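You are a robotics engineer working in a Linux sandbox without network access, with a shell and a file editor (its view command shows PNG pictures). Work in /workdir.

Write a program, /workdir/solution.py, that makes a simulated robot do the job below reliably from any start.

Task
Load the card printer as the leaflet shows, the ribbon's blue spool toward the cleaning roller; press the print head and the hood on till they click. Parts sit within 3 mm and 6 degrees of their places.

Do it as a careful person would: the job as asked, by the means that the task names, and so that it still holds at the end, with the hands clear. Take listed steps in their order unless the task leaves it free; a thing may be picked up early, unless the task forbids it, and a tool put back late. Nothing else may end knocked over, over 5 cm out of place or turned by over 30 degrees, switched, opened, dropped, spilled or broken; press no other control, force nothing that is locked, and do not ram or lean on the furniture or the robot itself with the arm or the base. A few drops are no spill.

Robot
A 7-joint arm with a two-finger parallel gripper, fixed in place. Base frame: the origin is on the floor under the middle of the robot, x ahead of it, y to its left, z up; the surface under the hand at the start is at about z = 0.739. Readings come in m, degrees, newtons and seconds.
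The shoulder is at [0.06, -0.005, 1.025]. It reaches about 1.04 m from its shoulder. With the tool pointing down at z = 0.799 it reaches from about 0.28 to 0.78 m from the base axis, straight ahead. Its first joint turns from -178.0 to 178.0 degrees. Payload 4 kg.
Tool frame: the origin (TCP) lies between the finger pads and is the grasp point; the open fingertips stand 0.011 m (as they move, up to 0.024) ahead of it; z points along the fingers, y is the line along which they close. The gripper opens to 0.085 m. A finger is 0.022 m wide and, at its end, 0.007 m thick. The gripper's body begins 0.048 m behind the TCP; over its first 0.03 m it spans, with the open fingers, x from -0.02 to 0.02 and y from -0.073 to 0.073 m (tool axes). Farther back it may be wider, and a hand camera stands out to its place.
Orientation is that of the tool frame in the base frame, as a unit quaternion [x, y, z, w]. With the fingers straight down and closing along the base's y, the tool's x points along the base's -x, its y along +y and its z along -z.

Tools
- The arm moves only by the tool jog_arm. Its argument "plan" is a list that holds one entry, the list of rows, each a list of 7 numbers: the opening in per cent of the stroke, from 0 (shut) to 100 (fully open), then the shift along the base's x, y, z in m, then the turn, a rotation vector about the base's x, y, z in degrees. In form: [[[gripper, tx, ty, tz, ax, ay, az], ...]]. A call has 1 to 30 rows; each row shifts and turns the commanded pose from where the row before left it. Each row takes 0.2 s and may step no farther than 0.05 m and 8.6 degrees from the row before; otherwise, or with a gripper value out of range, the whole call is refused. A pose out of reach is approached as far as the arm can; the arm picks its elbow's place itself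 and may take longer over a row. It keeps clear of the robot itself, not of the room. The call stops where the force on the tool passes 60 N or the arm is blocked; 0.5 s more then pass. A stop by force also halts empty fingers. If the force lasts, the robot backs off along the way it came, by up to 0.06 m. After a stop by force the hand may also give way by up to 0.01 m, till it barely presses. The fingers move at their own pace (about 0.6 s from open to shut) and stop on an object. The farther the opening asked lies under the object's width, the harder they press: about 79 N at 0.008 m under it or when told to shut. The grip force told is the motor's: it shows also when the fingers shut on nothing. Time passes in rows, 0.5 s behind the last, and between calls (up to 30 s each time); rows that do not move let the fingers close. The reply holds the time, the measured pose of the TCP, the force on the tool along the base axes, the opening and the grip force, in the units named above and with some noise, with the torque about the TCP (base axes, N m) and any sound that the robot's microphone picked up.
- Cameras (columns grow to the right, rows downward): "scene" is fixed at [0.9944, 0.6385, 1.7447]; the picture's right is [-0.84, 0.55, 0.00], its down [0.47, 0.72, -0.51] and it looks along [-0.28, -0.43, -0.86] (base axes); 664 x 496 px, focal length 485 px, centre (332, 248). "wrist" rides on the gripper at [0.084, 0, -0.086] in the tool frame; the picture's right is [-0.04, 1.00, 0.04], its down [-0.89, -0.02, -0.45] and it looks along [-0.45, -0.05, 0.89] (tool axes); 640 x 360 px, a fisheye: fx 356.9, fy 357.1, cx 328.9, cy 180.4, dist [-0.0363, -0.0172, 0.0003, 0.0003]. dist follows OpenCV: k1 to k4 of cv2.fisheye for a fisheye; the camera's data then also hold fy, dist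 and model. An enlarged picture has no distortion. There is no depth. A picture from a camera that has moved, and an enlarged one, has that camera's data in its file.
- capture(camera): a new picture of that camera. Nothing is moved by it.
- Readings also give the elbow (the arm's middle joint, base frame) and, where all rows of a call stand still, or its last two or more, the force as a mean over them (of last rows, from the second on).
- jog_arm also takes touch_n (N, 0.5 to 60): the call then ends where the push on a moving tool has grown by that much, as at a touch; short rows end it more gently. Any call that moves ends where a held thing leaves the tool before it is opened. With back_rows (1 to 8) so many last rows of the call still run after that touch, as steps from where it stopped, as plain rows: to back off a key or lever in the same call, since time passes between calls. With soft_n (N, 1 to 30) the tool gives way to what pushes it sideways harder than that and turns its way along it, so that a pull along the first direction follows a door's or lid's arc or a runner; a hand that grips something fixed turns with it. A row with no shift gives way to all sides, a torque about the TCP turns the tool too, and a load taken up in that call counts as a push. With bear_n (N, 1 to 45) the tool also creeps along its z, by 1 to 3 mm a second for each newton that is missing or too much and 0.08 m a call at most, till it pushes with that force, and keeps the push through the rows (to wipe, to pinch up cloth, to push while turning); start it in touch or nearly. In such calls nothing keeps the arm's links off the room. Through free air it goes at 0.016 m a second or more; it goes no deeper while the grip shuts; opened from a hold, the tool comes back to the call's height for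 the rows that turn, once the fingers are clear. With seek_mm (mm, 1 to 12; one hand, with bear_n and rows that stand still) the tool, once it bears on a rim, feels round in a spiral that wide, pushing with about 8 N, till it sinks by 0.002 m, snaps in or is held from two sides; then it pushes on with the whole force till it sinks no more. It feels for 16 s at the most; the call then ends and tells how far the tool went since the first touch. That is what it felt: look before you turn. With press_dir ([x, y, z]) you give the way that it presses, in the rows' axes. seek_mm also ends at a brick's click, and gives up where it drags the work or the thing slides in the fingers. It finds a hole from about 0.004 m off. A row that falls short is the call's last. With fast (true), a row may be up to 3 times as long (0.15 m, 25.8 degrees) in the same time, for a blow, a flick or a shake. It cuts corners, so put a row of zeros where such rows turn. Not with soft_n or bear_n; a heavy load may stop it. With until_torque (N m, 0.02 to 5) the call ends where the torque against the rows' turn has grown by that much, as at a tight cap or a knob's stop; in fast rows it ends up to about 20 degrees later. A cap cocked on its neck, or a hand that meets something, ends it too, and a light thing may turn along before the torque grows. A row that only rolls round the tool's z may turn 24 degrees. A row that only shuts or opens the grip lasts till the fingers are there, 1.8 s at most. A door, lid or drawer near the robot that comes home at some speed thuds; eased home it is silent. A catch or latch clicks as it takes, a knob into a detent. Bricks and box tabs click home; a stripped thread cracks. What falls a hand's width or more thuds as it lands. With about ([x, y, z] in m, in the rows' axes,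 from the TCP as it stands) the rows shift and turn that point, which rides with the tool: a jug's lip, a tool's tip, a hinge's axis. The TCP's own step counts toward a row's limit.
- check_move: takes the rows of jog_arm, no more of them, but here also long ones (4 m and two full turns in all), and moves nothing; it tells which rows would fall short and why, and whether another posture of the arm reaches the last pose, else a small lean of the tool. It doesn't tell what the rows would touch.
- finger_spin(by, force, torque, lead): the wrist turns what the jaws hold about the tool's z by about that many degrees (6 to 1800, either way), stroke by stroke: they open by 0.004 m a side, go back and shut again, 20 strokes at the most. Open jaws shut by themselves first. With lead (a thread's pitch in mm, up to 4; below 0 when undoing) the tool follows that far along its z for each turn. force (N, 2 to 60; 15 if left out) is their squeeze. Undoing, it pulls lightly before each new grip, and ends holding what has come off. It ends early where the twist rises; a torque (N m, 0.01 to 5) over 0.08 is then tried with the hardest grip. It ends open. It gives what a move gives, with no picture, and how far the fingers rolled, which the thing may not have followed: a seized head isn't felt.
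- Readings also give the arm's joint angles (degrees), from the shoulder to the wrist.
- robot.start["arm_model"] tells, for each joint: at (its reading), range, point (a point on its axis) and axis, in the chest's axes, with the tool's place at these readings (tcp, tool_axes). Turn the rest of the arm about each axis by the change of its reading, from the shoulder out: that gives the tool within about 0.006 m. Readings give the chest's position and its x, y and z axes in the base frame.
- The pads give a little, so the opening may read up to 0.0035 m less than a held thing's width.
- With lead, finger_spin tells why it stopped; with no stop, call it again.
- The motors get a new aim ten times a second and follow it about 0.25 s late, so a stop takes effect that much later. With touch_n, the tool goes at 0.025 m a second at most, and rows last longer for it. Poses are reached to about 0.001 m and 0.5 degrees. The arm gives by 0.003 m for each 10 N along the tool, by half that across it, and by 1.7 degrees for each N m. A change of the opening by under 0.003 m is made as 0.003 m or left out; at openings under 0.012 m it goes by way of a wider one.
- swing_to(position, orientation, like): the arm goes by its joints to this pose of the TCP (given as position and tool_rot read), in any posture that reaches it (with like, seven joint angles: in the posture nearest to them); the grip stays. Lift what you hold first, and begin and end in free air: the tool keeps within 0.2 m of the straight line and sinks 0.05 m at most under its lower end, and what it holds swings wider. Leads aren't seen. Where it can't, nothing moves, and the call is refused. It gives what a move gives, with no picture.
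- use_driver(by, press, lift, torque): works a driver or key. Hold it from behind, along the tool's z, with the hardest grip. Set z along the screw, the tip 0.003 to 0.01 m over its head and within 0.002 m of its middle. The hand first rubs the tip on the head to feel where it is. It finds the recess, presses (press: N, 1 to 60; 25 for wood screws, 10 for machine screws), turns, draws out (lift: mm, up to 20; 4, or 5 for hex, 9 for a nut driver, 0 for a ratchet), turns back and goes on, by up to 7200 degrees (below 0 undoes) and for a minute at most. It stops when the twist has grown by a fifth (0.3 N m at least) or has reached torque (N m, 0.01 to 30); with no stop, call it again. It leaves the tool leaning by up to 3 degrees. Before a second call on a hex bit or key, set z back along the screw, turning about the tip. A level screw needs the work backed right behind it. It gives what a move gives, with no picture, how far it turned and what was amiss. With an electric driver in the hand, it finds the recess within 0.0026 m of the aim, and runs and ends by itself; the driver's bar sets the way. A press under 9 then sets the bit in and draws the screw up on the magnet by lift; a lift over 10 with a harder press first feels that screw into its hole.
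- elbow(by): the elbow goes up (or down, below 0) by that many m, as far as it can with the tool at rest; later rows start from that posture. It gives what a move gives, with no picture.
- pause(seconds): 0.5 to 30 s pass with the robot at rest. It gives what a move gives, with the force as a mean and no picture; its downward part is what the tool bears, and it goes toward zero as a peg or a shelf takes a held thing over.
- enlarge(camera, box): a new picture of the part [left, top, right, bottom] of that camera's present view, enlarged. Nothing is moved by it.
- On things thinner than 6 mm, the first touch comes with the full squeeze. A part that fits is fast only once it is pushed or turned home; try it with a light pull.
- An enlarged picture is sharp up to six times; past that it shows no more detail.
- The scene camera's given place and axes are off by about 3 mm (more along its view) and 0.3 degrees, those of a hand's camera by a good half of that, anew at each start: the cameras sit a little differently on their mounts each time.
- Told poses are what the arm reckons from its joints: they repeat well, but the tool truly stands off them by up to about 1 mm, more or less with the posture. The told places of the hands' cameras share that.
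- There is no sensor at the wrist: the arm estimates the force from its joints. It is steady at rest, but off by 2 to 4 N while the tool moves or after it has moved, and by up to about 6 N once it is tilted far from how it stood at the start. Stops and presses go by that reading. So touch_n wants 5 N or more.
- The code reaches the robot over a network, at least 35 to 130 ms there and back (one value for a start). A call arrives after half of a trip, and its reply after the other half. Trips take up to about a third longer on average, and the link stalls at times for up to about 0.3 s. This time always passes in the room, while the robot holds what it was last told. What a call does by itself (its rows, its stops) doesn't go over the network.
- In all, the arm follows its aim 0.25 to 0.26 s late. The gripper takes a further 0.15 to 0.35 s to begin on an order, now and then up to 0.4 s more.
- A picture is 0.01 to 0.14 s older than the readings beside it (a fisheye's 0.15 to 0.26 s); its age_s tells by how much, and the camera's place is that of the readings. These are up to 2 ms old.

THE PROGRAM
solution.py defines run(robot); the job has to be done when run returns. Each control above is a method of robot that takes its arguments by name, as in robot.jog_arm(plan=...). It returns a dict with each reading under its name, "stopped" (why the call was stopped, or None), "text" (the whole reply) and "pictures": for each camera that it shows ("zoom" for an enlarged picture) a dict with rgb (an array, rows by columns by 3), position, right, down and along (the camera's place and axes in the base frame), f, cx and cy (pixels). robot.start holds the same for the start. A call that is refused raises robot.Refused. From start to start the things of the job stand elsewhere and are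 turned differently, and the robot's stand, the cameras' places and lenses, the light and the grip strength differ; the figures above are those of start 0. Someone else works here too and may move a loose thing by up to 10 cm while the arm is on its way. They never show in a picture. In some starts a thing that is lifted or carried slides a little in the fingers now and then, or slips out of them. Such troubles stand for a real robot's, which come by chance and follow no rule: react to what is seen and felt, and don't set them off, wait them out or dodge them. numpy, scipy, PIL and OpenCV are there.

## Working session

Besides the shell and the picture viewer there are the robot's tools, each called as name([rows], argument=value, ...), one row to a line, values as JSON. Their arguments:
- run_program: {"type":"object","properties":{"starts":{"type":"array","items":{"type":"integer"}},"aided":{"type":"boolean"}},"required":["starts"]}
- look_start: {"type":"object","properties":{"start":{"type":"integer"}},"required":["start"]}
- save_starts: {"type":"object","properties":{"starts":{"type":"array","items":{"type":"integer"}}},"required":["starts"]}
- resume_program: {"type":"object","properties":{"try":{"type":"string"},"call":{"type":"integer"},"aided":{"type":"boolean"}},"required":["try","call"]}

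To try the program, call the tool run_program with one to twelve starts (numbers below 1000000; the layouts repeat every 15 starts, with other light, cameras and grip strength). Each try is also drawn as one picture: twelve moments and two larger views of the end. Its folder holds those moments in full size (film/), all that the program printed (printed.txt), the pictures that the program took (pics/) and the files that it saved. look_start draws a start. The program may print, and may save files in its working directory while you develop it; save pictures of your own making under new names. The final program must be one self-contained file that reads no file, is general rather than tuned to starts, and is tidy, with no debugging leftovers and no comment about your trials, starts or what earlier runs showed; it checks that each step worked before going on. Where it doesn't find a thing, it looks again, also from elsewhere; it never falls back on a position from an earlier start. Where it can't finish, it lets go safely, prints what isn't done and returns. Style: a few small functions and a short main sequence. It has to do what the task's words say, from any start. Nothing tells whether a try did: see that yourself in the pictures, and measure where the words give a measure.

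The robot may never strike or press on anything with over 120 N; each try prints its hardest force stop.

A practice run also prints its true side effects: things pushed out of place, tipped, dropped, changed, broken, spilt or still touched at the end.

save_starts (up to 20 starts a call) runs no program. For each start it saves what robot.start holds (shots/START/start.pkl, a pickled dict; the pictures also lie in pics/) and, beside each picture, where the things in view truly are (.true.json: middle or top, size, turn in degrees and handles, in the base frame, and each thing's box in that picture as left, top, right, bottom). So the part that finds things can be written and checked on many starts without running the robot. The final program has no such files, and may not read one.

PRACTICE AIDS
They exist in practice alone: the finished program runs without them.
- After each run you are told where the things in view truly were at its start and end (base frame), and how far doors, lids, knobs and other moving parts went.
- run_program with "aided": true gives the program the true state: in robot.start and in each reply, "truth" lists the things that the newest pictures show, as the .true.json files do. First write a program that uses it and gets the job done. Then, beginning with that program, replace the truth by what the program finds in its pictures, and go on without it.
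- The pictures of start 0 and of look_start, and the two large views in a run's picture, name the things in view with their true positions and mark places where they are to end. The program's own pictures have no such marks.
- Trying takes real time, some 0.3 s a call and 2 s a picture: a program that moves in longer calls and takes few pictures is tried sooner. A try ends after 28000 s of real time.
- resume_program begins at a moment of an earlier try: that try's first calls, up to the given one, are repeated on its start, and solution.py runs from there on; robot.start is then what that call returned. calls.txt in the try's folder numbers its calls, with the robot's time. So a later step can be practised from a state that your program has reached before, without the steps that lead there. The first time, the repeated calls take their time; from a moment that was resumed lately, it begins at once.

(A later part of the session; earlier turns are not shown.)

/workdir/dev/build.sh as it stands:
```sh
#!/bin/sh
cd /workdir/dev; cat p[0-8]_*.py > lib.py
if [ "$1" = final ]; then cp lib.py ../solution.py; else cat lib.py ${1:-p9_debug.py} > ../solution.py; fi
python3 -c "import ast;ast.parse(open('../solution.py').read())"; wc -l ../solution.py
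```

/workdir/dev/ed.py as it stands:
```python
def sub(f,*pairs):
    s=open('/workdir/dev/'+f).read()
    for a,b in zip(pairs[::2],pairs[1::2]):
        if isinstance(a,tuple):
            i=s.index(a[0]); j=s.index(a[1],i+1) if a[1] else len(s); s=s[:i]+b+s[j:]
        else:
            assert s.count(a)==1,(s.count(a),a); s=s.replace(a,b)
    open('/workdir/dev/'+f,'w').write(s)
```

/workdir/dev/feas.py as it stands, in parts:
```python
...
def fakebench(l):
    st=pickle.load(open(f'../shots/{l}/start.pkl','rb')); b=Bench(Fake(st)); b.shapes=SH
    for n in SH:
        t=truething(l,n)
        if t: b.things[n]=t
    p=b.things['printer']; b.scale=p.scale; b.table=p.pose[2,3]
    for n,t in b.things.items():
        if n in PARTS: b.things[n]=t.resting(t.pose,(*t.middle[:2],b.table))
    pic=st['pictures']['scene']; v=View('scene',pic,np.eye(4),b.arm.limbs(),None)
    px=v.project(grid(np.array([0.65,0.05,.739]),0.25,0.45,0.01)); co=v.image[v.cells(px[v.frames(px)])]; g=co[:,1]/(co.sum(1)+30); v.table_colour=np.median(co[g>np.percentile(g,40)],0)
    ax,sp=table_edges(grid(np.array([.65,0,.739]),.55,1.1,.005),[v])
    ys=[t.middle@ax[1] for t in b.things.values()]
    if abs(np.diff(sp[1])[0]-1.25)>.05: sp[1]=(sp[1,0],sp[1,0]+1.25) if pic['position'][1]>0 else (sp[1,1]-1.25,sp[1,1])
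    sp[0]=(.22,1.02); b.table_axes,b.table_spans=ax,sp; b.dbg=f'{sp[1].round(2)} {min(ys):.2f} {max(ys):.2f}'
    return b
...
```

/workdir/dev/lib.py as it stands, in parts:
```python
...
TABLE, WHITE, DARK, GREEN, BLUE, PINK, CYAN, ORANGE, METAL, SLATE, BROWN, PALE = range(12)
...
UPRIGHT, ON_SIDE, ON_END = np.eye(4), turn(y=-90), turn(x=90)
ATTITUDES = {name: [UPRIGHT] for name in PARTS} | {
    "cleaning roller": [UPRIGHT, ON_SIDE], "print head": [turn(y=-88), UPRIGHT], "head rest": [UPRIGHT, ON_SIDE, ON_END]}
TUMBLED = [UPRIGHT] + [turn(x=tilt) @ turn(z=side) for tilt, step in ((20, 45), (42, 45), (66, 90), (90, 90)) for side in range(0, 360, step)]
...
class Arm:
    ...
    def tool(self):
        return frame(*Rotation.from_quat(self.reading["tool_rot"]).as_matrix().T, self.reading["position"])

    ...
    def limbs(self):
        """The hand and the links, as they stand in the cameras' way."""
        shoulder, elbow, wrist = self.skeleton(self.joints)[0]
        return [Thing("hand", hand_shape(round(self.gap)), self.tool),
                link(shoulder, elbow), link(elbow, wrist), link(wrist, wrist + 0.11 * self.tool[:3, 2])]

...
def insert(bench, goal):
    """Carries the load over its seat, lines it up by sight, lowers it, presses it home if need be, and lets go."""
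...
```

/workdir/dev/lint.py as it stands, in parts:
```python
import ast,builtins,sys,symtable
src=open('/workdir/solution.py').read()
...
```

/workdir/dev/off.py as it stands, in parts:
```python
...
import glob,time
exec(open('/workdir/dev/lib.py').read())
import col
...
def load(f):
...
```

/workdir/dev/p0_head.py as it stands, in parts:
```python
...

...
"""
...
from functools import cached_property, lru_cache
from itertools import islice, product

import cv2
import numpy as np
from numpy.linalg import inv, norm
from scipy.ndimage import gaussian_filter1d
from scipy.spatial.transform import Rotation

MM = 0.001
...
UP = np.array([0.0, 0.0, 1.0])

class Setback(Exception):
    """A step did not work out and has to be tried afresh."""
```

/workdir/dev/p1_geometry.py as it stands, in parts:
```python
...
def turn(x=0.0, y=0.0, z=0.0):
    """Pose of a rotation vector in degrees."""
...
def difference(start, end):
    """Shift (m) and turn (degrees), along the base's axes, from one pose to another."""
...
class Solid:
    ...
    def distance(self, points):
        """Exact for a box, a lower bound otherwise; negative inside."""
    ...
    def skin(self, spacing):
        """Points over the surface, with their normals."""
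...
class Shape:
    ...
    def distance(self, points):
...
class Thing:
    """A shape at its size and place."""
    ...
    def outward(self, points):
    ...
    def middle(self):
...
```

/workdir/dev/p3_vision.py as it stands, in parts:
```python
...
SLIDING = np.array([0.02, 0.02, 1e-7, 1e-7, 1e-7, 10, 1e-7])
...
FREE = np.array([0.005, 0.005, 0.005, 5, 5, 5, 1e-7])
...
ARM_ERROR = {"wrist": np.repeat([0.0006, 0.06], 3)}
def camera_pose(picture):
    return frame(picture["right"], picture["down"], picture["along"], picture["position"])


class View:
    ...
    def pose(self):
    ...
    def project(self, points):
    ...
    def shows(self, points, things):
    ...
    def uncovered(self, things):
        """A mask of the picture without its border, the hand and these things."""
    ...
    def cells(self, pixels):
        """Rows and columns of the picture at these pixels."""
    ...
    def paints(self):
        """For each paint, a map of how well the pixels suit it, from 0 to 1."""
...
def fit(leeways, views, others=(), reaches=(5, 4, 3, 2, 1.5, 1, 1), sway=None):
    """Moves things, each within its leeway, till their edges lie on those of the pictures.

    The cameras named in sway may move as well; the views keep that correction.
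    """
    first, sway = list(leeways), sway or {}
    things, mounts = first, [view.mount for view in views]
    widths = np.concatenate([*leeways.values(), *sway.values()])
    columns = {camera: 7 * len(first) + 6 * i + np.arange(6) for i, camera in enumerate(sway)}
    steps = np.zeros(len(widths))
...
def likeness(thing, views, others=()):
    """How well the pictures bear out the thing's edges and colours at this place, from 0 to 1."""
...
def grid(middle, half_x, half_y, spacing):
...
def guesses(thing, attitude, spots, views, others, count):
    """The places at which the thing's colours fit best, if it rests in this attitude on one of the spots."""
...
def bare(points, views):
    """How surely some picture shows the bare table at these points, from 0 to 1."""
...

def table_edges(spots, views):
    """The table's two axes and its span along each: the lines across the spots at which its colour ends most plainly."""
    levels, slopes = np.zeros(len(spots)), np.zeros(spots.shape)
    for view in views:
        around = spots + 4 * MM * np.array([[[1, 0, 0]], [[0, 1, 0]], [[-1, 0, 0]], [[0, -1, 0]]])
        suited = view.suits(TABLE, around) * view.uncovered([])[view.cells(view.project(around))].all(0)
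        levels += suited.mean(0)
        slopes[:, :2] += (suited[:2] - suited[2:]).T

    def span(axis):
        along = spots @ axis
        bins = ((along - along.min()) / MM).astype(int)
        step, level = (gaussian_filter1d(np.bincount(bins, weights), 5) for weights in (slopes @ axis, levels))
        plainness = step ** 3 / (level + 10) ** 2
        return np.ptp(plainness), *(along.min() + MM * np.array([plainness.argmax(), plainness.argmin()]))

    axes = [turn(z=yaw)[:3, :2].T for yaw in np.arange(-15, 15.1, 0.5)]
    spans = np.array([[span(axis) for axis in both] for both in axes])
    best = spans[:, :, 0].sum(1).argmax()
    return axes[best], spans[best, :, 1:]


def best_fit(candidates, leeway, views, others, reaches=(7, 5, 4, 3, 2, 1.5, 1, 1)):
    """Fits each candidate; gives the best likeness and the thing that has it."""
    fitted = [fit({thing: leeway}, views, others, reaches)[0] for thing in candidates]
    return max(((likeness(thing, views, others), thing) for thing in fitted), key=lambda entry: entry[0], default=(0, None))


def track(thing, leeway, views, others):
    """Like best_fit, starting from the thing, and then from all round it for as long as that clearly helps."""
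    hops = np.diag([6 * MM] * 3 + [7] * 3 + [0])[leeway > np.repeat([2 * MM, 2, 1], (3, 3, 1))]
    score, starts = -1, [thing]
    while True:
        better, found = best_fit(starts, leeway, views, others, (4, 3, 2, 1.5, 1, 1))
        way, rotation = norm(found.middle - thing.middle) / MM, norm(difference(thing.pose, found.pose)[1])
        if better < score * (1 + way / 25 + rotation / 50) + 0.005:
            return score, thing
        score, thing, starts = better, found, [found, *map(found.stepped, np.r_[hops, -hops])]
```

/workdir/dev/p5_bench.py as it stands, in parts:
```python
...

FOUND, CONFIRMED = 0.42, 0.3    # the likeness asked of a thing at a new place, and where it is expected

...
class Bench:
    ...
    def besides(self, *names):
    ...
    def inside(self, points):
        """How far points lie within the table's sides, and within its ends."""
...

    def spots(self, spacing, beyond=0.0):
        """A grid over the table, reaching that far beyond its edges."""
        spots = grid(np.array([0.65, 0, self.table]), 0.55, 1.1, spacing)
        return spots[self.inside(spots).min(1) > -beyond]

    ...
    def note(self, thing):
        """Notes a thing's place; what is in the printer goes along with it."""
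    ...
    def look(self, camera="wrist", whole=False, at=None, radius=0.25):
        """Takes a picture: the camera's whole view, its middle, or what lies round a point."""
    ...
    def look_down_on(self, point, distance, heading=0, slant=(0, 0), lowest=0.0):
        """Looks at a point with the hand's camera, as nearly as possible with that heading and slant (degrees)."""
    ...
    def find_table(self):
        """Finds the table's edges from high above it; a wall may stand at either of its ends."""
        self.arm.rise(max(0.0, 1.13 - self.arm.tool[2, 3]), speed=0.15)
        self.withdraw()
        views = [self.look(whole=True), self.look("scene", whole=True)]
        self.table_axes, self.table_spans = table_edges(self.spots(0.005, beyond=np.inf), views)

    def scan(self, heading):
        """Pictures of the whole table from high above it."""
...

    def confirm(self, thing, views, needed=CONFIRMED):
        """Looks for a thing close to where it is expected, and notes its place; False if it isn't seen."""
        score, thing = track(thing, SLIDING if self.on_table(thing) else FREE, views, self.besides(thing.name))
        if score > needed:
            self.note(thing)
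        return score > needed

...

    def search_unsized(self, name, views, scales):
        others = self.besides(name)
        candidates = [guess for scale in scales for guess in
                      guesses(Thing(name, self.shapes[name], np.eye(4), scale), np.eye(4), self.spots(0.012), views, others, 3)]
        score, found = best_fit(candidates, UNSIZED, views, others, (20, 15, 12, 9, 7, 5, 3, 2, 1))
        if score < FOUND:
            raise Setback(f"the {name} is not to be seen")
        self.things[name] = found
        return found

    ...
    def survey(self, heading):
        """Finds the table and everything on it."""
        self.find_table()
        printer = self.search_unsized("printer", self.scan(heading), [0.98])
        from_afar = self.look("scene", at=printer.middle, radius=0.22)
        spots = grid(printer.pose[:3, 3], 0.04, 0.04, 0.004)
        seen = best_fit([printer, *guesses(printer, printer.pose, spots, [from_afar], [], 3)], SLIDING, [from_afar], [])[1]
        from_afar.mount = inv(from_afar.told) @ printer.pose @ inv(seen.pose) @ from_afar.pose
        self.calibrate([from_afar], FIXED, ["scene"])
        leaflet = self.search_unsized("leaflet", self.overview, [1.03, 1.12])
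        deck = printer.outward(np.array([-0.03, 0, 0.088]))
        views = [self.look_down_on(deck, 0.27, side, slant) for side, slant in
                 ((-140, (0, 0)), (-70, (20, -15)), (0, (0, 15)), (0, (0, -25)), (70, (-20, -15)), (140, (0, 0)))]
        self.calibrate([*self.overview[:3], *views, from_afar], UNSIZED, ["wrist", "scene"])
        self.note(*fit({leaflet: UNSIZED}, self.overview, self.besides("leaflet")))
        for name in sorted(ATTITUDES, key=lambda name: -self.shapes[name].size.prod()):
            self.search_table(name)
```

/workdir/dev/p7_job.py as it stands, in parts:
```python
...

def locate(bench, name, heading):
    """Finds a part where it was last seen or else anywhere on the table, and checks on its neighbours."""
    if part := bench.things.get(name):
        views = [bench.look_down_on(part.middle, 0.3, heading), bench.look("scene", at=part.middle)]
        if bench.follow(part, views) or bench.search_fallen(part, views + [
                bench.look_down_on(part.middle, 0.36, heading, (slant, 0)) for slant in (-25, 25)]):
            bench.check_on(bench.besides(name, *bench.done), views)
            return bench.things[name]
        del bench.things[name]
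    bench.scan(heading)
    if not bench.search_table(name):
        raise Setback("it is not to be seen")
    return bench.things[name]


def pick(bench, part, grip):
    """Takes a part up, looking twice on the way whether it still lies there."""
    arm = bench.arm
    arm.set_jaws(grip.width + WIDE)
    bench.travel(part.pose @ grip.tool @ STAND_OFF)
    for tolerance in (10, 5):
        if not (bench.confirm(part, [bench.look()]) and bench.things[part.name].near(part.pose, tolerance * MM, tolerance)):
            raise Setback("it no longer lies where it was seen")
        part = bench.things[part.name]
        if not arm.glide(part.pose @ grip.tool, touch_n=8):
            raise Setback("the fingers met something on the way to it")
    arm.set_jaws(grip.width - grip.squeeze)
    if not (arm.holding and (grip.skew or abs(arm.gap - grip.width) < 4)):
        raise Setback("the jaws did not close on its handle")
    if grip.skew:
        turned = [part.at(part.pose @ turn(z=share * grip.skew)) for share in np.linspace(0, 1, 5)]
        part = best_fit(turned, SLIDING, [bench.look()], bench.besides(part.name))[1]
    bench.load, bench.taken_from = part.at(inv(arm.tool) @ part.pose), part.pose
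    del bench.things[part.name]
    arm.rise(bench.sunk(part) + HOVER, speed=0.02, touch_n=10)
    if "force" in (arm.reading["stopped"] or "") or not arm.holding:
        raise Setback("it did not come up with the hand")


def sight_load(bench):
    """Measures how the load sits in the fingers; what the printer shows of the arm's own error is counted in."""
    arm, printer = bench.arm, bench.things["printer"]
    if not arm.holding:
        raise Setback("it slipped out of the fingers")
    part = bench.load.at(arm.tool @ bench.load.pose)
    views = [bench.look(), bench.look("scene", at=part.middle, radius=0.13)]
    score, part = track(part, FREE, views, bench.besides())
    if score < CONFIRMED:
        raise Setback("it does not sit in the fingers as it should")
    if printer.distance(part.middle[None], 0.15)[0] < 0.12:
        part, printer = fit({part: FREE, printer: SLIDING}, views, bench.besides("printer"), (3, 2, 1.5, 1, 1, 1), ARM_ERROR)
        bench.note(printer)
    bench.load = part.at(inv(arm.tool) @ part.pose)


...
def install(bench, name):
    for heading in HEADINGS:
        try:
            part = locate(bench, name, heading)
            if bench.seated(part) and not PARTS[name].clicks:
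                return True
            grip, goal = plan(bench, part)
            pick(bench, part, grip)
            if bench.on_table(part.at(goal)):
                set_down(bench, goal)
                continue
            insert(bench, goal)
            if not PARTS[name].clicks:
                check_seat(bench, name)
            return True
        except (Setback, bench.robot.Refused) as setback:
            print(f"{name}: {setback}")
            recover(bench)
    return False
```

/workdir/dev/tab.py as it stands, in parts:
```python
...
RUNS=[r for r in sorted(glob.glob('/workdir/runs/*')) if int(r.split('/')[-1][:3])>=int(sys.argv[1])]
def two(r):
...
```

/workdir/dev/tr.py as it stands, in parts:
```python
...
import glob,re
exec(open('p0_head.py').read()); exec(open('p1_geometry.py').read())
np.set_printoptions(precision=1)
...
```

```bash
cd /workdir/dev; cat > /tmp/t.py <<'E'
import sys; sys.path.insert(0,'/workdir/dev'); sys.argv=['',13]
from tab import *
src=open('/workdir/dev/p3_vision.py').read(); src=src[src.index('def table_edges'):src.index('def best_fit')]
src=src.replace("        return np.ptp","        span.p=plainness\n        return np.ptp").replace("    return axes[best], spans","""    for a in axes[best]:
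        span(a); p=span.p.copy(); o=[]
        for sg in (1,-1):
            q=sg*p; i=q.argmax(); m=q[i]; q[max(0,i-30):i+30]=0; o+=[f'{m:.1f}/{q.max():.1f}']
        print(*o,end=' | ')
    return axes[best], spans""")
exec(src)
for r in RUNS[3:]:
    try: d,V=two(r); assert len(V)==2
    except Exception as e: continue
    table_edges(grid(np.array([.65,0,.739]),.55,1.1,.005),V); print(r[-10:])
for l in range(15):
    st=pickle.load(open(f'/workdir/shots/{l}/start.pkl','rb')); print(l,np.round(st['position'],2),np.round(st['pictures']['scene']['position'],2),end='; ')
E
python3 /tmp/t.py; ls ../shots/13/pics
```

```text
3.8/0.2 44.0/0.0 | 7.0/0.0 6.3/0.0 | 16_start10
9.9/0.0 5.6/0.4 | 2.8/0.0 1.8/1.3 | 16_start12
2.3/0.6 29.9/0.1 | 2.6/0.1 1.1/0.1 | 016_start3
1.3/0.4 37.3/0.0 | 9.7/0.1 2.8/0.0 | 017_start0
0.7/0.2 37.7/0.0 | 19.3/0.0 0.5/0.0 | 17_start16
2.2/0.3 34.0/0.0 | 5.7/0.0 3.8/0.0 | 017_start2
1.1/0.7 20.6/0.0 | 8.3/0.0 3.4/0.0 | 17_start20
2.3/0.0 0.1/0.0 | 0.3/0.0 6.3/0.1 | 17_start21
2.0/0.7 25.1/0.1 | 5.5/0.1 1.3/0.0 | 017_start4
0 [0.42 0.18 1.05] [0.99 0.64 1.74]; 1 [0.35 0.28 1.11] [ 1.15 -0.38  1.71]; 2 [ 0.29 -0.24  1.12] [0.97 0.49 1.7 ]; 3 [0.46 0.06 1.12] [0.94 0.64 1.6 ]; 4 [0.38 0.25 1.11] [1.07 0.74 1.48]; 5 [0.32 0.33 1.01] [1.2  0.82 1.58]; 6 [ 0.47 -0.28  1.06] [0.44 0.46 1.63]; 7 [ 0.54 -0.09  1.02] [0.98 0.72 1.62]; 8 [ 0.31 -0.34  1.01] [ 0.24 -0.87  1.38]; 9 [ 0.53 -0.1   1.01] [ 0.14 -0.87  1.49]; 10 [0.49 0.15 1.11] [1.59 1.25 2.06]; 11 [0.4  0.15 1.07] [1.06 1.41 1.59]; 12 [ 0.36 -0.28  1.1 ] [-0.39 -1.66  2.28]; 13 [0.26 0.27 1.11] [1.75 0.97 1.86]; 14 [0.45 0.1  1.06] [1.11 0.72 1.64]; 000_scene.json
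000_scene.png
000_scene.true.json
000_wrist.json
000_wrist.png
000_wrist.true.json
```

View /workdir/shots/13/pics/000_scene.png

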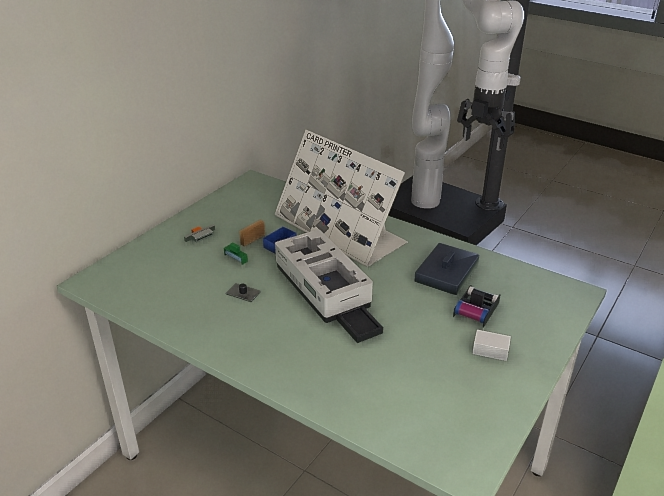

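```bash
cd /workdir/dev; cat > /tmp/e.py <<'E'
import sys; sys.path.insert(0,'/workdir/dev')
from ed import sub
sub('p3_vision.py',('def table_edges(','def best_fit('),'''def table_edges(middle, views):
    """The table's two axes and its span along each: from a point on it to the first lines on which its colour breaks off."""
    spots, probe = grid(middle, 0.6, 1.1, 0.005), 0.012
    yaws, shares = np.arange(-15, 15.1, 0.5), []
    for side in (180, 0, -90, 90):
        level, breaks = 0, 0
        for view in views:
            inner, outer = (view.cells(view.project(spots + way * turn(z=side)[:3, 0])) for way in (-probe, probe))
            on_table = view.paints[TABLE][inner] * view.uncovered([])[outer]
            contrast = norm(view.image[outer] - view.image[inner], axis=1) / norm(view.table_colour)
            level, breaks = level + on_table, breaks + on_table * np.maximum(1 - view.paints[TABLE][outer], contrast > 0.1)
        lines = [(((spots - middle) @ turn(z=side + yaw)[:3, 0]).clip(0, 1.1) / 0.005).astype(int) for yaw in yaws]
        shares.append([np.bincount(line, breaks, 221) / (np.bincount(line, level, 221) + 20) for line in lines])
    best = (np.array(shares) ** 4).sum((0, 2)).argmax()
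    reaches = [np.argmax([*share[best] > 0.6, True]) * 0.005 + probe for share in shares]
    axes = turn(z=yaws[best])[:3, :2].T
    return axes, (axes @ middle)[:, None] + np.reshape(reaches, (2, 2)) * (-1, 1)


''')
sub('p0_head.py','from scipy.ndimage import gaussian_filter1d\n','')
sub('p5_bench.py','table_edges(self.spots(0.005, beyond=np.inf), views)','table_edges(np.array([*self.arm.tool[:2, 3], self.table]), views)',
'''    def spots(self, spacing, beyond=0.0):
        """A grid over the table, reaching that far beyond its edges."""
''','''    def spots(self, spacing):
''','self.inside(spots).min(1) > -beyond]','self.inside(spots).min(1) > 0]')
E
python3 /tmp/e.py; ./build.sh; cat > tab2.py <<'E'
from tab import *
src=open('/workdir/dev/p3_vision.py').read(); src=src[src.index('def table_edges'):src.index('def best_fit')]
exec(src.replace("    return axes,","    print(*[f'{s[best].max():.2f}/{s[best][:int(r/.005)-10].max():.2f}' for s,r in zip(shares,reaches)],end=' ')\n    return axes,"))
for r in RUNS:
    try: d,V=two(r); assert len(V)==2
    except Exception as e: continue
    t=time.time(); ax,sp=table_edges(np.array([*V[0].limbs[0].pose[:2,3],.739]),V)
    print(r[-7:],np.degrees(np.arctan2(*ax[0,1::-1])).round(1),sp.ravel().round(3),np.diff(sp).ravel().round(3),round(time.time()-t,1))
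E
python3 tab2.py 16
```

```text
1305 ../solution.pyTraceback (most recent call last):
  File "<string>", line 1, in <module>
    import ast;ast.parse(open('../solution.py').read())
               ~~~~~~~~~^^^^^^^^^^^^^^^^^^^^^^^^^^^^^^^
    return compile(source, filename, mode, flags,
                   _feature_version=feature_version, optimize=optimize)
  File "<unknown>", line 572
    reaches = [np.argmax([*share[best] > 0.6, True]) * 0.005 + probe for share in shares]
                                       ^
SyntaxError: invalid syntax
Traceback (most recent call last):
  File "/workdir/dev/tab2.py", line 1, in <module>
    from tab import *
  File "/workdir/dev/tab.py", line 1, in <module>
    from off import *
  File "/workdir/dev/off.py", line 4, in <module>
    exec(open('/workdir/dev/lib.py').read())
    ~~~~^^^^^^^^^^^^^^^^^^^^^^^^^^^^^^^^^^^^
  File "<string>", line 572
    reaches = [np.argmax([*share[best] > 0.6, True]) * 0.005 + probe for share in shares]
                                       ^
SyntaxError: invalid syntax
```

```bash
cd /workdir/dev; sed -i 's/np.argmax(\[\*share\[best\] > 0.6, True\])/np.argmax(np.r_[share[best], 1] > 0.6)/' p3_vision.py; ./build.sh; python3 tab2.py 16
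```

```text
1305 ../solution.py
0.85/0.49 0.96/0.34 0.93/0.26 0.91/0.28 start10 -4.0 [ 0.206  1.03  -0.283  0.966] [0.824 1.249] 0.8
0.91/0.30 0.80/0.39 0.87/0.32 0.84/0.25 start12 1.0 [ 0.206  1.035 -0.717  0.557] [0.829 1.274] 0.7
0.83/0.48 0.95/0.32 0.93/0.22 0.87/0.38 _start3 -2.0 [ 0.181  1.005 -0.616  0.628] [0.824 1.244] 0.7
0.70/0.41 0.95/0.44 0.93/0.28 0.86/0.36 _start0 -0.5 [ 0.237  1.056 -0.486  0.753] [0.819 1.239] 0.7
0.67/0.49 0.95/0.60 0.93/0.28 0.84/0.31 start16 -0.5 [ 0.247  1.071 -0.484  0.755] [0.824 1.239] 0.7
0.78/0.40 0.96/0.43 0.91/0.29 0.87/0.27 _start2 -3.5 [ 0.195  1.014 -0.615  0.629] [0.819 1.244] 0.7
0.87/0.54 0.95/0.30 0.92/0.29 0.91/0.32 start20 -1.5 [ 0.184  1.003 -0.439  0.795] [0.819 1.234] 0.7
0.89/0.31 0.40/0.40 0.70/0.38 0.89/0.36 start21 -2.5 [ 0.235  1.724 -0.686  0.583] [1.489 1.269] 0.7
0.83/0.45 0.95/0.36 0.94/0.36 0.86/0.31 _start4 -2.5 [ 0.197  1.006 -0.508  0.716] [0.809 1.224] 0.7
```

```bash
cd /workdir/dev; cat > /tmp/e.py <<'E'
import sys; sys.path.insert(0,'/workdir/dev')
from ed import sub
sub('p3_vision.py',('def table_edges(','def best_fit('),'''def table_edges(middle, views):
    """The table's two axes and its span along each; its ends are the first lines on which its colour breaks off."""
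    spots, probe = grid(middle, 0.55, 1.1, 0.005), 0.012
    turns, shares = np.array([turn(z=yaw)[:3, :2].T for yaw in np.arange(-15, 15.1, 0.5)]), []
    for side in (-1, 1):
        level, breaks = 0, 0
        for view in views:
            inner, outer = (view.cells(view.project(spots + (0, side * way, 0))) for way in (-probe, probe))
            on_table = view.paints[TABLE][inner] * view.uncovered([])[outer]
            contrast = norm(view.image[outer] - view.image[inner], axis=1) / norm(view.table_colour)
            level, breaks = level + on_table, breaks + on_table * np.maximum(1 - view.paints[TABLE][outer], contrast > 0.1)
        lines = (side * turns[:, 1] @ (spots - middle).T / 0.005).clip(0, 219).astype(int)
        shares.append([np.bincount(line, breaks, 220) / (np.bincount(line, level, 220) + 20) for line in lines])
    best = (np.array(shares) ** 4).sum((0, 2)).argmax()
    left, right = (np.argmax(np.r_[share[best], 1] > 0.55) * 0.005 + probe for share in shares)
    across, along = turns[best] @ (spots[bare(spots, views) > 0.8] - middle).T
    sides = np.percentile(across[(-left < along) & (along < right)], (0.5, 99.5))
    return turns[best], (turns[best] @ middle)[:, None] + [sides, (-left, right)]


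'''.replace('left','low').replace('right','high'))
E
python3 /tmp/e.py; ./build.sh; sed -i '/^src=/d;/^exec/d' tab2.py; python3 tab2.py 16; python3 - <<'E'
s=open('/workdir/dev/feas.py').read()
s=s.replace("table_edges(grid(np.array([.65,0,.739]),.55,1.1,.005),[v])","table_edges(np.array([.6,0,.739]),[v])")
open('/workdir/dev/feas.py','w').write(s)
E
python3 feas.py 13; python3 tk.py '017_start[24]*'
```

```text
1306 ../solution.py
start10 -4.0 [ 0.209  1.028 -0.283  0.966] [0.82  1.249] 0.6
start12 0.5 [ 0.206  1.03  -0.707  0.562] [0.824 1.269] 0.4
_start3 -2.0 [ 0.188  1.003 -0.616  0.628] [0.815 1.244] 0.4
_start0 0.0 [ 0.245  1.05  -0.496  0.748] [0.805 1.244] 0.4
start16 -0.5 [ 0.251  1.068 -0.484  0.75 ] [0.817 1.234] 0.4
_start2 -3.0 [ 0.199  1.012 -0.62   0.624] [0.813 1.244] 0.5
start20 -1.0 [ 0.192  1.002 -0.444  0.79 ] [0.811 1.234] 0.4
start21 -2.5 [ 0.24   1.165 -0.686  0.583] [0.925 1.269] 0.4
_start4 -2.5 [ 0.201  1.004 -0.508  0.716] [0.803 1.224] 0.4
13 [-0.63  0.62] -0.47 0.46 30s roller w11 c10 0/50>0/79 | ssette w12 c9 0/78>0/70 | t head w28 c36 7/21>7/77 w28 c33 63/73>25/37 | hood w15 c10 5/111>5/65 |  stack w50 c12 10/38>10/89 | weight w21 c29 10/46>10/94 | atcher w56 c9 0/90>0/48
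2 34 d weight 4 old 0.75 plain 0.74 hop 0.77 apart 0.4mm 1.8deg; plain moved 0.0
2 76 cassette 1 old 0.02 plain 0.01 hop 0.03 apart 5.9mm 0.1deg; plain moved 1.0
2 176 hood 2 old 0.60 plain 0.62 hop 0.63 apart 1.5mm 0.4deg; plain moved 1.1
2 219 rd stack 2 old 0.86 plain 0.56 hop 0.86 apart 3.1mm 5.0deg; plain moved 1.7
2 252 d weight 2 old 0.80 plain 0.73 hop 0.81 apart 1.5mm 1.7deg; plain moved 1.6
20 85 cassette 2 old 0.63 plain 0.51 hop 0.67 apart 1.4mm 0.5deg; plain moved 5.4
20 115 int head 2 old 0.65 plain 0.65 hop 0.65 apart 0.4mm 1.8deg; plain moved 2.0
20 226 rd stack 2 old 0.65 plain 0.61 hop 0.66 apart 1.7mm 3.6deg; plain moved 1.8
21 85 cassette 2 old 0.58 plain 0.49 hop 0.62 apart 1.5mm 1.4deg; plain moved 5.3
21 129 int head 1 old 0.00 plain 0.00 hop 0.00 apart 1.7mm 0.3deg; plain moved 1.7
21 138 int head 2 old 0.00 plain 0.00 hop 0.00 apart 3.0mm 1.1deg; plain moved 3.0
21 209 hood 1 old 0.61 plain 0.59 hop 0.61 apart 1.4mm 0.0deg; plain moved 0.4
21 221 hood 2 old 0.51 plain 0.45 hop 0.56 apart 1.6mm 0.6deg; plain moved 1.1
21 265 rd stack 2 old 0.86 plain 0.80 hop 0.86 apart 0.9mm 1.6deg; plain moved 1.4
21 290 d weight 2 old 0.54 plain 0.57 hop 0.57 apart 1.5mm 2.9deg; plain moved 1.3
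21 298 d weight 2 old 0.67 plain 0.67 hop 0.69 apart 1.2mm 2.0deg; plain moved 1.0
21 324  catcher 2 old 0.40 plain 0.40 hop 0.41 apart 3.6mm 5.0deg; plain moved 1.6
21 345  catcher 2 old 0.44 plain 0.42 hop 0.46 apart 3.4mm 5.5deg; plain moved 3.7
21 363  catcher 2 old 0.56 plain 0.30 hop 0.60 apart 2.4mm 3.8deg; plain moved 4.2
21 387  catcher 2 old 0.58 plain 0.45 hop 0.59 apart 2.9mm 2.3deg; plain moved 5.5
4 34 hood 4 old 0.66 plain 0.74 hop 0.70 apart 1.6mm 0.2deg; plain moved 1.9
4 34 int head 4 old 0.71 plain 0.72 hop 0.72 apart 1.3mm 0.1deg; plain moved 0.1
4 209 rd stack 2 old 0.83 plain 0.70 hop 0.83 apart 2.6mm 5.1deg; plain moved 0.5
4 214 d weight 2 old 0.72 plain 0.59 hop 0.72 apart 1.5mm 0.0deg; plain moved 0.1
4 218 d weight 1 old 0.79 plain 0.64 hop 0.80 apart 1.7mm 0.0deg; plain moved 0.5
4 246  catcher 2 old 0.47 plain 0.50 hop 0.55 apart 1.3mm 1.7deg; plain moved 0.5
4 250  catcher 1 old 0.45 plain 0.43 hop 0.47 apart 5.3mm 0.4deg; plain moved 0.8
4 265  catcher 2 old 0.45 plain 0.49 hop 0.47 apart 0.7mm 1.9deg; plain moved 0.4
hood [0.52 0.56 0.61 0.62 0.62 0.63 0.63 0.63 0.64] 0.66
ribbon cassette [0.01 0.03 0.44 0.56 0.59 0.59 0.62 0.63 0.63] 0.68
card catcher [0.37 0.39 0.4  0.4  0.41 0.46 0.47 0.48 0.49] 0.6
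card stack [0.4  0.5  0.58 0.6  0.62 0.64 0.66 0.66 0.7 ] 0.78
card weight [0.53 0.55 0.56 0.57 0.57 0.63 0.65 0.69 0.71] 0.75
print head [0.   0.   0.41 0.44 0.44 0.51 0.53 0.57 0.58] 0.67
cleaning roller [0.4  0.6  0.63 0.64 0.65 0.66 0.66 0.66 0.68] 0.72
head rest [0.79 0.83 0.85 0.85 0.87] 0.85
printer [0.73] 0.73
```

```bash
cd /workdir/dev; cat > /tmp/e.py <<'E'
import sys; sys.path.insert(0,'/workdir/dev')
from ed import sub
sub('p0_head.py','from itertools import islice, product\n','from itertools import islice, product\nfrom operator import itemgetter\n')
sub('p3_vision.py','key=lambda entry: entry[0], default','key=itemgetter(0), default',('def track(',''),'''def track(thing, leeway, views, others):
    """Like best_fit, starting from the thing, and then from all round it for as long as that clearly helps."""
    hops = np.diag([MM] * 3 + [1.2] * 3 + [0])[leeway > np.repeat([2 * MM, 2, 1], (3, 3, 1))]
    reaches = (4, 3, 2, 1.5, 1, 1)
    score, thing = best_fit([thing], leeway, views, others, reaches)
    for hop, skipped in ((6, 0), (2, 3)):
        while True:
            better, found = best_fit(map(thing.stepped, hop * np.r_[hops, -hops]), leeway, views, others, reaches[skipped:])
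            way, rotation = norm(found.middle - thing.middle) / MM, norm(difference(thing.pose, found.pose)[1])
            if better < score * (1 + way / 25 + rotation / 50) + 0.005:
                break
            score, thing = better, found
    return score, thing


''')
sub('p5_bench.py',('FOUND, CONFIRMED','\n'),'''# Likeness that ends a search, that will do if a search yields no better, and that will do where a thing is expected.
SURE, FOUND, CONFIRMED = 0.45, 0.3, 0.17''',
('    def confirm(','    def search_unsized('),'''    def accept(self, finds, needed=FOUND):
        """Goes through pairs of likeness and thing till one is sure, and notes the best; False if it won't do."""
        best = (0, None)
        for find in finds:
            best = max(best, find, key=itemgetter(0))
            if best[0] > SURE:
                break
        if best[0] > needed:
            self.note(best[1])
        return best[0] > needed

    def refine(self, thing, views):
        return track(thing, SLIDING if self.on_table(thing) else FREE, views, self.besides(thing.name))

    def confirm(self, thing, views):
        """Looks for a thing close to where it is expected, and notes its place; False if it isn't seen."""
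        return self.accept([self.refine(thing, views)], CONFIRMED)

    def search(self, thing, views, spots):
        """The best find for a thing that rests on one of the spots."""
        others = self.besides(thing.name)
        candidates = [guess for attitude in ATTITUDES.get(thing.name, [UPRIGHT])
                      for guess in guesses(thing, attitude, spots, views, others, 6)]
        return self.refine(best_fit(candidates, SLIDING, views, others)[1], views) if candidates else (0, None)

    def search_table(self, name):
        return self.search(Thing(name, self.shapes[name], UPRIGHT, self.scale), self.overview, self.spots(0.006))

    def search_nearby(self, thing, views):
        """Finds for a thing where it was, and then on the table round about."""
        yield self.refine(thing, views)
        yield self.search(thing, views, grid(np.array([*thing.middle[:2], self.table]), 0.14, 0.14, max(0.005, thing.radius / 20)))

    def search_fallen(self, thing, views):
        """The best find for a thing round about in any attitude, also on top of others."""
        spots = grid(np.array([*thing.middle[:2], self.table]), 0.14, 0.14, 0.008)
        spots = np.concatenate([spots + height * UP for height in np.arange(0, 0.125, 0.0145)])
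        others = self.besides(thing.name)
        candidates = [guess for attitude in TUMBLED for guess in guesses(thing, attitude, spots, views, [], 6)
                      if all(other.distance(guess.outward(guess.shape.skin[:100])).min() > -0.01 for other in others)]
        return track(best_fit(candidates, 2 * FREE, views, others)[1], FREE, views, others) if candidates else (0, None)

    def check_on(self, things, views):
        """Follows up those of the things that the first picture should show, but doesn't."""
        for thing in things:
            shown = views[0].shows(thing.outward(thing.shape.skin[:100]), self.besides(thing.name))
            if shown.mean() > 0.5 and likeness(thing, views[:1], self.besides(thing.name)) < SURE:
                self.accept(self.search_nearby(thing, views), SURE)

''','            self.search_table(name)\n','            self.accept([self.search_table(name)])\n')
sub('p7_job.py',('def locate(','def pick('),'''def look_for(bench, name, heading):
    """Finds for a part: near where it was last seen, then also from two more sides, then anywhere on the table."""
    if part := bench.things.get(name):
        views = [bench.look_down_on(part.middle, 0.3, heading), bench.look("scene", at=part.middle)]
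        bench.check_on(bench.besides(name, *bench.done), views)
        yield from bench.search_nearby(part, views)
        views += [bench.look_down_on(part.middle, 0.36, heading, (slant, 0)) for slant in (-25, 25)]
        yield bench.search_fallen(part, views)
    bench.scan(heading)
    yield bench.search_table(name)


''','''            part = locate(bench, name, heading)
''','''            if not bench.accept(look_for(bench, name, heading)):
                raise Setback("it is not to be seen")
            part = bench.things[name]
''','''        part, printer = fit({part: FREE, printer: SLIDING}, views, bench.besides("printer"), (3, 2, 1.5, 1, 1, 1), ARM_ERROR)
''','''        printer, = fit({printer: SLIDING}, views, [part, *bench.besides("printer")], (3, 2, 1.5))
        part, printer = fit({part: FREE, printer: SLIDING}, views, bench.besides("printer"), (1.5, 1.5, 1, 1, 1), ARM_ERROR)
''')
E
python3 /tmp/e.py; ./build.sh; python3 lint.py
```

```text
1318 ../solution.py
unused globals: ['json', 'time']
unused methods: []
```

run_program(starts=[15,31,7,23,9,11,13,14])

```text
start 15: the program ran to its end; ended at 526 s after 285 calls; force stops 0; side effects: none; picture: runs/018_start15/film.png
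truly, at the start (base frame, m): cleaning roller middle [0.701, -0.131, 0.765], turned -118.0 degrees; ribbon cassette middle [0.704, 0.598, 0.773], turned -156.0 degrees; blank card stack middle [0.513, -0.125, 0.759], turned 173.0 degrees; card weight middle [0.822, 0.33, 0.754], turned -168.0 degrees; card catcher middle [0.695, -0.294, 0.758], turned 100.0 degrees; print head middle [0.51, 0.018, 0.749], turned -29.0 degrees; printer hood middle [0.469, 0.399, 0.769], turned -129.0 degrees; card printer leaflet middle [0.343, 0.055, 0.863], turned 88.0 degrees
truly, at the end (base frame, m): blank card stack middle [0.724, 0.002, 0.805], turned -72.0 degrees; card weight middle [0.724, 0.003, 0.839], turned 109.0 degrees; card catcher middle [0.63, 0.295, 0.774], turned 107.0 degrees; printer hood middle [0.678, 0.146, 0.858], turned -72.0 degrees; card printer middle [0.678, 0.148, 0.788], turned 108.0 degrees; card printer leaflet middle [0.343, 0.055, 0.863], turned 88.0 degrees
The printer is loaded.

start 31: the program ran to its end; ended at 666 s after 225 calls; force stops 0; side effects: none; picture: runs/018_start31/film.png
truly, at the start (base frame, m): cleaning roller middle [0.763, -0.152, 0.766], turned -63.0 degrees; ribbon cassette middle [0.587, 0.497, 0.773], turned -48.0 degrees; blank card stack middle [0.605, -0.142, 0.76], turned 16.0 degrees; card weight middle [0.544, 0.103, 0.755], turned 154.0 degrees; card catcher middle [0.831, 0.33, 0.759], turned 108.0 degrees; print head middle [0.66, -0.357, 0.751], turned 28.0 degrees; printer hood middle [0.5, 0.287, 0.77], turned -113.0 degrees; card printer leaflet middle [0.366, -0.049, 0.866], turned 91.0 degrees; print head rest middle [0.579, -0.247, 0.751], turned 48.0 degrees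; card printer middle [0.705, 0.149, 0.787], turned 96.0 degrees
truly, at the end (base frame, m): cleaning roller middle [0.712, 0.08, 0.822], turned -84.0 degrees; ribbon cassette middle [0.704, 0.163, 0.816], turned 96.0 degrees; blank card stack middle [0.605, -0.142, 0.76], turned 16.0 degrees; card weight middle [0.544, 0.103, 0.755], turned 154.0 degrees; card catcher middle [0.831, 0.33, 0.759], turned 108.0 degrees; print head middle [0.88, -0.459, 0.751], turned -64.0 degrees; printer hood middle [0.5, 0.287, 0.77], turned -113.0 degrees; print head rest middle [0.579, -0.247, 0.751], turned 48.0 degrees; card printer leaflet middle [0.366, -0.049, 0.866], turned 91.0 degrees
ribbon cassette: it no longer lies where it was seen
print head: the arm was stopped on its way: the held thing left the tool; the commanded pose is now the measured one
print head: it can't be reached
print head: it can't be reached
print head: it can't be reached
print head: it can't be reached
print head: it can't be reached
print head: it can't be reached
Not done: print head, hood, card stack, card weight, card catcher

start 7: the program ran to its end; ended at 560 s after 292 calls; force stops 0; side effects: none; picture: runs/018_start7/film.png
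truly, at the start (base frame, m): cleaning roller middle [0.534, -0.291, 0.758], turned 7.0 degrees; ribbon cassette middle [0.718, 0.55, 0.766], turned -142.0 degrees; blank card stack middle [0.478, -0.023, 0.752], turned 117.0 degrees; card weight middle [0.719, -0.1, 0.747], turned -13.0 degrees; card catcher middle [0.54, 0.451, 0.751], turned 72.0 degrees; print head middle [0.467, -0.281, 0.742], turned -160.0 degrees; printer hood middle [0.363, 0.46, 0.762], turned -41.0 degrees; print head rest middle [0.514, -0.136, 0.742], turned 86.0 degrees; card printer leaflet middle [0.297, -0.004, 0.86], turned 87.0 degrees; card printer middle [0.592, 0.171, 0.781], turned 121.0 degrees
truly, at the end (base frame, m): blank card stack middle [0.67, 0.042, 0.799], turned 121.0 degrees; card weight middle [0.67, 0.042, 0.832], turned 121.0 degrees; card catcher middle [0.513, 0.303, 0.767], turned 121.0 degrees; printer hood middle [0.593, 0.17, 0.851], turned -59.0 degrees; card printer middle [0.592, 0.171, 0.781], turned 121.0 degrees
card stack: the arm was stopped on its way: the held thing left the tool; the commanded pose is now the measured one
The printer is loaded.

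start 23: the program ran to its end; ended at 769 s after 404 calls; force stops 0; side effects: none; picture: runs/018_start23/film.png
truly, at the start (base frame, m): cleaning roller middle [0.622, 0.288, 0.768], turned 75.0 degrees; ribbon cassette middle [0.768, -0.356, 0.776], turned 146.0 degrees; blank card stack middle [0.489, 0.174, 0.763], turned 104.0 degrees; card weight middle [0.762, 0.029, 0.758], turned 84.0 degrees; card catcher middle [0.492, -0.273, 0.762], turned -11.0 degrees; print head middle [0.741, 0.231, 0.753], turned -156.0 degrees; printer hood middle [0.53, -0.453, 0.772], turned -99.0 degrees; card printer middle [0.622, -0.054, 0.789], turned -72.0 degrees
truly, at the end (base frame, m): cleaning roller middle [0.603, 0.012, 0.824], turned 108.0 degrees; ribbon cassette middle [0.628, -0.067, 0.818], turned -72.0 degrees; blank card stack middle [0.489, 0.174, 0.763], turned 104.0 degrees; card weight middle [0.762, 0.029, 0.758], turned 84.0 degrees; card catcher middle [0.492, -0.273, 0.762], turned -11.0 degrees; print head middle [0.46, 0.411, 0.753], turned 118.0 degrees; printer hood middle [0.53, -0.453, 0.772], turned -99.0 degrees; card printer middle [0.624, -0.053, 0.789], turned -72.0 degrees
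cleaning roller: it no longer lies where it was seen
print head: the fingers met something on the way to it
print head: the fingers met something on the way to it
print head: the fingers met something on the way to it
print head: it did not come up with the hand
print head: the arm was stopped on its way: the held thing left the tool; the commanded pose is now the measured one
print head: it does not go home in its seat
print head: it does not go home in its seat
Not done: print head, hood, card stack, card weight, card catcher

start 9: the program ran to its end; ended at 622 s after 312 calls; force stops 0; side effects: none; picture: runs/018_start9/film.png
truly, at the start (base frame, m): cleaning roller middle [0.663, 0.292, 0.768], turned 86.0 degrees; ribbon cassette middle [0.89, -0.319, 0.776], turned 112.0 degrees; blank card stack middle [0.476, -0.302, 0.763], turned -28.0 degrees; card weight middle [0.574, 0.355, 0.758], turned -156.0 degrees; card catcher middle [0.657, 0.112, 0.762], turned -156.0 degrees; print head middle [0.442, 0.052, 0.753], turned 177.0 degrees; printer hood middle [0.454, -0.568, 0.772], turned 46.0 degrees; card printer middle [0.64, -0.175, 0.79], turned -93.0 degrees; card printer leaflet middle [0.882, 0.041, 0.879], turned -92.0 degrees
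truly, at the end (base frame, m): card weight middle [0.649, -0.032, 0.838], turned -93.0 degrees; card catcher middle [0.632, -0.32, 0.777], turned 87.0 degrees; printer hood middle [0.64, -0.173, 0.856], turned -93.0 degrees; card printer middle [0.64, -0.175, 0.79], turned -93.0 degrees
print head: the arm was stopped on its way: the held thing left the tool; the commanded pose is now the measured one
The printer is loaded.

start 11: the program ran to its end; ended at 666 s after 340 calls; force stops 0; side effects: none; picture: runs/018_start11/film.png
truly, at the start (base frame, m): cleaning roller middle [0.771, -0.027, 0.753], turned 82.0 degrees; ribbon cassette middle [0.673, 0.763, 0.761], turned -35.0 degrees; blank card stack middle [0.76, 0.034, 0.748], turned 6.0 degrees; card weight middle [0.549, 0.604, 0.743], turned -132.0 degrees; card catcher middle [0.489, 0.13, 0.747], turned 111.0 degrees; print head middle [0.601, -0.137, 0.739], turned -1.0 degrees; printer hood middle [0.384, 0.549, 0.757], turned -151.0 degrees; card printer leaflet middle [0.312, 0.181, 0.873], turned 93.0 degrees; print head rest middle [0.511, 0.01, 0.753], turned 74.0 degrees; card printer middle [0.627, 0.363, 0.775], turned 89.0 degrees
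truly, at the end (base frame, m): card weight middle [0.624, 0.223, 0.822], turned -91.0 degrees; card catcher middle [0.631, 0.506, 0.762], turned 89.0 degrees; printer hood middle [0.627, 0.361, 0.84], turned -91.0 degrees; card printer middle [0.627, 0.363, 0.775], turned 89.0 degrees
print head: it no longer lies where it was seen
The printer is loaded.

start 13: the program ran to its end; ended at 523 s after 165 calls; force stops 0; side effects: none; picture: runs/018_start13/film.png
truly, at the start (base frame, m): cleaning roller middle [0.676, -0.247, 0.764], turned -1.0 degrees; ribbon cassette middle [0.45, 0.402, 0.771], turned -172.0 degrees; blank card stack middle [0.566, 0.504, 0.758], turned -69.0 degrees; card weight middle [0.778, -0.116, 0.753], turned 103.0 degrees; card catcher middle [0.546, -0.196, 0.757], turned 179.0 degrees; print head middle [0.659, -0.417, 0.749], turned 80.0 degrees; printer hood middle [0.356, 0.257, 0.768], turned -171.0 degrees
truly, at the end (base frame, m): cleaning roller middle [0.617, 0.011, 0.82], turned 68.0 degrees; ribbon cassette middle [0.647, 0.088, 0.814], turned 68.0 degrees; blank card stack middle [0.566, 0.504, 0.758], turned -69.0 degrees; card weight middle [0.778, -0.116, 0.753], turned 103.0 degrees; card catcher middle [0.546, -0.196, 0.757], turned 179.0 degrees; print head middle [0.668, -0.49, 0.749], turned 79.0 degrees; printer hood middle [0.356, 0.257, 0.768], turned -171.0 degrees; print head rest middle [0.575, -0.279, 0.764], turned 87.0 degrees; card printer leaflet middle [0.366, -0.116, 0.865], turned 84.0 degrees
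print head: it no longer lies where it was seen
print head: it can't be reached
print head: it can't be reached
print head: it can't be reached
print head: it can't be reached
print head: it can't be reached
print head: it can't be reached
Not done: print head, hood, card stack, card weight, card catcher

start 14: the program ran to its end; ended at 530 s after 295 calls; force stops 0; side effects: none; picture: runs/018_start14/film.png
truly, at the start (base frame, m): cleaning roller middle [0.397, -0.237, 0.76], turned 110.0 degrees; ribbon cassette middle [0.489, 0.585, 0.768], turned -17.0 degrees; blank card stack middle [0.777, -0.052, 0.754], turned -105.0 degrees; card weight middle [0.619, -0.289, 0.749], turned 79.0 degrees; card catcher middle [0.59, 0.472, 0.753], turned -150.0 degrees; print head middle [0.477, -0.018, 0.744], turned -10.0 degrees; printer hood middle [0.371, 0.426, 0.764], turned -173.0 degrees; card printer leaflet middle [0.321, 0.011, 0.859], turned 96.0 degrees; card printer middle [0.652, 0.203, 0.783], turned 150.0 degrees
truly, at the end (base frame, m): blank card stack middle [0.785, 0.128, 0.801], turned 150.0 degrees; card weight middle [0.783, 0.128, 0.834], turned 150.0 degrees; card catcher middle [0.519, 0.281, 0.769], turned 150.0 degrees; printer hood middle [0.654, 0.202, 0.854], turned 150.0 degrees; card printer middle [0.652, 0.203, 0.783], turned 150.0 degrees
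The printer is loaded.
```

```bash
cd /workdir/dev; python3 tr.py 018_start31 | cut -c1-150 | sed -n '5,16p'; echo; python3 tr.py 018_start23 | cut -c1-150
```

```text
   84 PLAN ribbon cassette w12 c12 tilt 10>10 goal [0.36 0.46 0.74]
   106 PLAN ribbon cassette w12 c9 tilt 0>0 goal [0.7 0.16 0.79]
   138 PLAN print head w28 c21 tilt 3>3 goal [ 0.47 -0.38 0.75]
153 swing<travel<set_down   REFUSED it found no way there; nothing moved
154 swing<<genexpr><swing  [641.4 -371.8 1147.7] F[0.7 -1.7 0.1] gap15.6/0 the held thing left the tool; the commanded pose is now the  heard: thud
   fit print head [49, 50] 0.02 [-0.6 -0.6 0.6] [1.2 -6.5 -1.0]
   fit print head [49, 50] 0.18 [0.0 0.0 0.0] [-0.0 -0.0 -0.1]
   fit print head [49, 50, 51, 52] 0.21 [-0.5 0.8 3.1] [-0.7 0.4 0.6]

   38 PLAN cleaning roller w11 c10 tilt 0>0 goal [0.6 0.01 0.8 ]
   fit cleaning roller [16] 0.00 [0.0 0.0 0.0] [0.0 0.0 0.0]
   52 PLAN cleaning roller w11 c10 tilt 0>0 goal [0.6 0.01 0.8 ]
74 glide<lower [-0.2 0.2 -35.8] g0 [601.4 11.3 876.9] F[-0.5 -1.3 2.7] gap12.2/38 stopped in row 7: the force on the tool changed by as much a
86 glide<lower [-0.2 -0.2 -35.6] g0 [600.6 13.2 878.2] F[1.3 -1.3 2.4] gap12.2/38 stopped in row 6: the force on the tool changed by as much a
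   106 PLAN ribbon cassette w31 c20 tilt 20>20 goal [ 0.63 -0.07 0.78]
   fit ribbon cassette [37, 38] 0.43 [2.0 0.7 -0.5] [0.2 -0.2 0.2]
   139 PLAN print head w28 c43 tilt 7>7 goal [0.42 0.41 0.75]
144 glide<pick [5.6 0.8 -60.2] g50 [754.4 237.3 783.8] F[-0.2 -1.7 2.0] gap49.8/0 stopped in row 7: the force on the tool changed by as much a
   152 PLAN print head w28 c43 tilt 7>7 goal [0.42 0.41 0.75]
157 glide<pick [4.9 1.2 -59.9] g50 [754.7 237.8 781.5] F[0.4 -1.4 -0.9] gap49.8/0 stopped in row 7: the force on the tool changed by as much a
   165 PLAN print head w28 c43 tilt 7>7 goal [0.43 0.42 0.75]
170 glide<pick [6.0 0.4 -60.3] g50 [751.6 236.1 783.9] F[0.1 -1.8 1.4] gap49.8/0 stopped in row 7: the force on the tool changed by as much a
   178 PLAN print head w28 c43 tilt 7>7 goal [0.42 0.41 0.75]
187 glide<rise [0.0 0.0 35.0] g16 [750.8 235.7 795.3] F[0.8 -0.1 -0.8] gap15.6/0 stopped in row 6: the held thing left the tool; the commande
   195 PLAN print head w28 c43 tilt 7>7 goal [0.43 0.42 0.75]
205 swing<travel<set_down  [457.3 393.6 837.9] F[0.7 -0.9 -0.2] gap15.6/0 the held thing left the tool; the commanded pose is now the 
   fit print head [60, 61] 0.07 [1.0 2.0 -0.3] [-0.6 -0.2 2.7]
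   213 PLAN print head w28 c34 tilt 58>30 goal [ 0.64 -0.08 0.79]
   fit print head [65, 66] 0.49 [-0.7 -1.8 0.8] [-0.2 -0.6 0.3]
   fit print head [67, 68] 0.45 [-0.5 -0.4 -2.8] [0.2 0.6 1.4]
235 glide<lower [-0.0 -0.2 -41.7] g16 [642.4 -98.6 864.4] F[0.7 -1.1 -0.1] gap28.1/38 stopped in row 13: the force on the tool changed by as much 
   fit print head [69, 70] 0.46 [-1.2 -1.0 0.3] [-0.6 1.4 0.0]
256 glide<lower [0.2 0.1 -40.3] g16 [642.0 -98.8 863.4] F[-0.2 -1.9 -0.7] gap28.1/38 stopped in row 13: the force on the tool changed by as much 
   fit print head [71, 72] 0.47 [-1.1 -1.1 -0.1] [-0.3 1.2 -0.4]
279 glide<lower [-0.6 -0.1 -40.8] g16 [643.5 -98.3 862.8] F[0.1 -2.1 -0.4] gap28.5/38 stopped in row 13: the force on the tool changed by as much 
   310 PLAN print head w28 c30 tilt 63>25 goal [ 0.64 -0.08 0.79]
   fit print head [82, 83] 0.49 [-0.2 -0.3 -0.5] [0.1 0.2 0.3]
332 glide<lower [0.3 0.0 -41.3] g16 [642.1 -94.9 870.8] F[0.4 -1.0 -0.4] gap27.7/38 stopped in row 14: the force on the tool changed by as much 
   fit print head [84, 85] 0.48 [-1.8 -0.7 0.8] [-0.5 1.6 0.4]
355 glide<lower [-0.4 -0.0 -41.7] g16 [641.9 -95.2 870.2] F[1.2 -0.8 -0.1] gap28.1/38 stopped in row 13: the force on the tool changed by as much 
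   fit print head [86, 87] 0.49 [-1.3 -0.7 0.7] [-0.7 1.6 0.8]
374 glide<lower [0.3 -0.0 -41.3] g16 [641.1 -96.0 869.3] F[0.7 -1.1 0.5] gap28.1/38 stopped in row 13: the force on the tool changed by as much 
```

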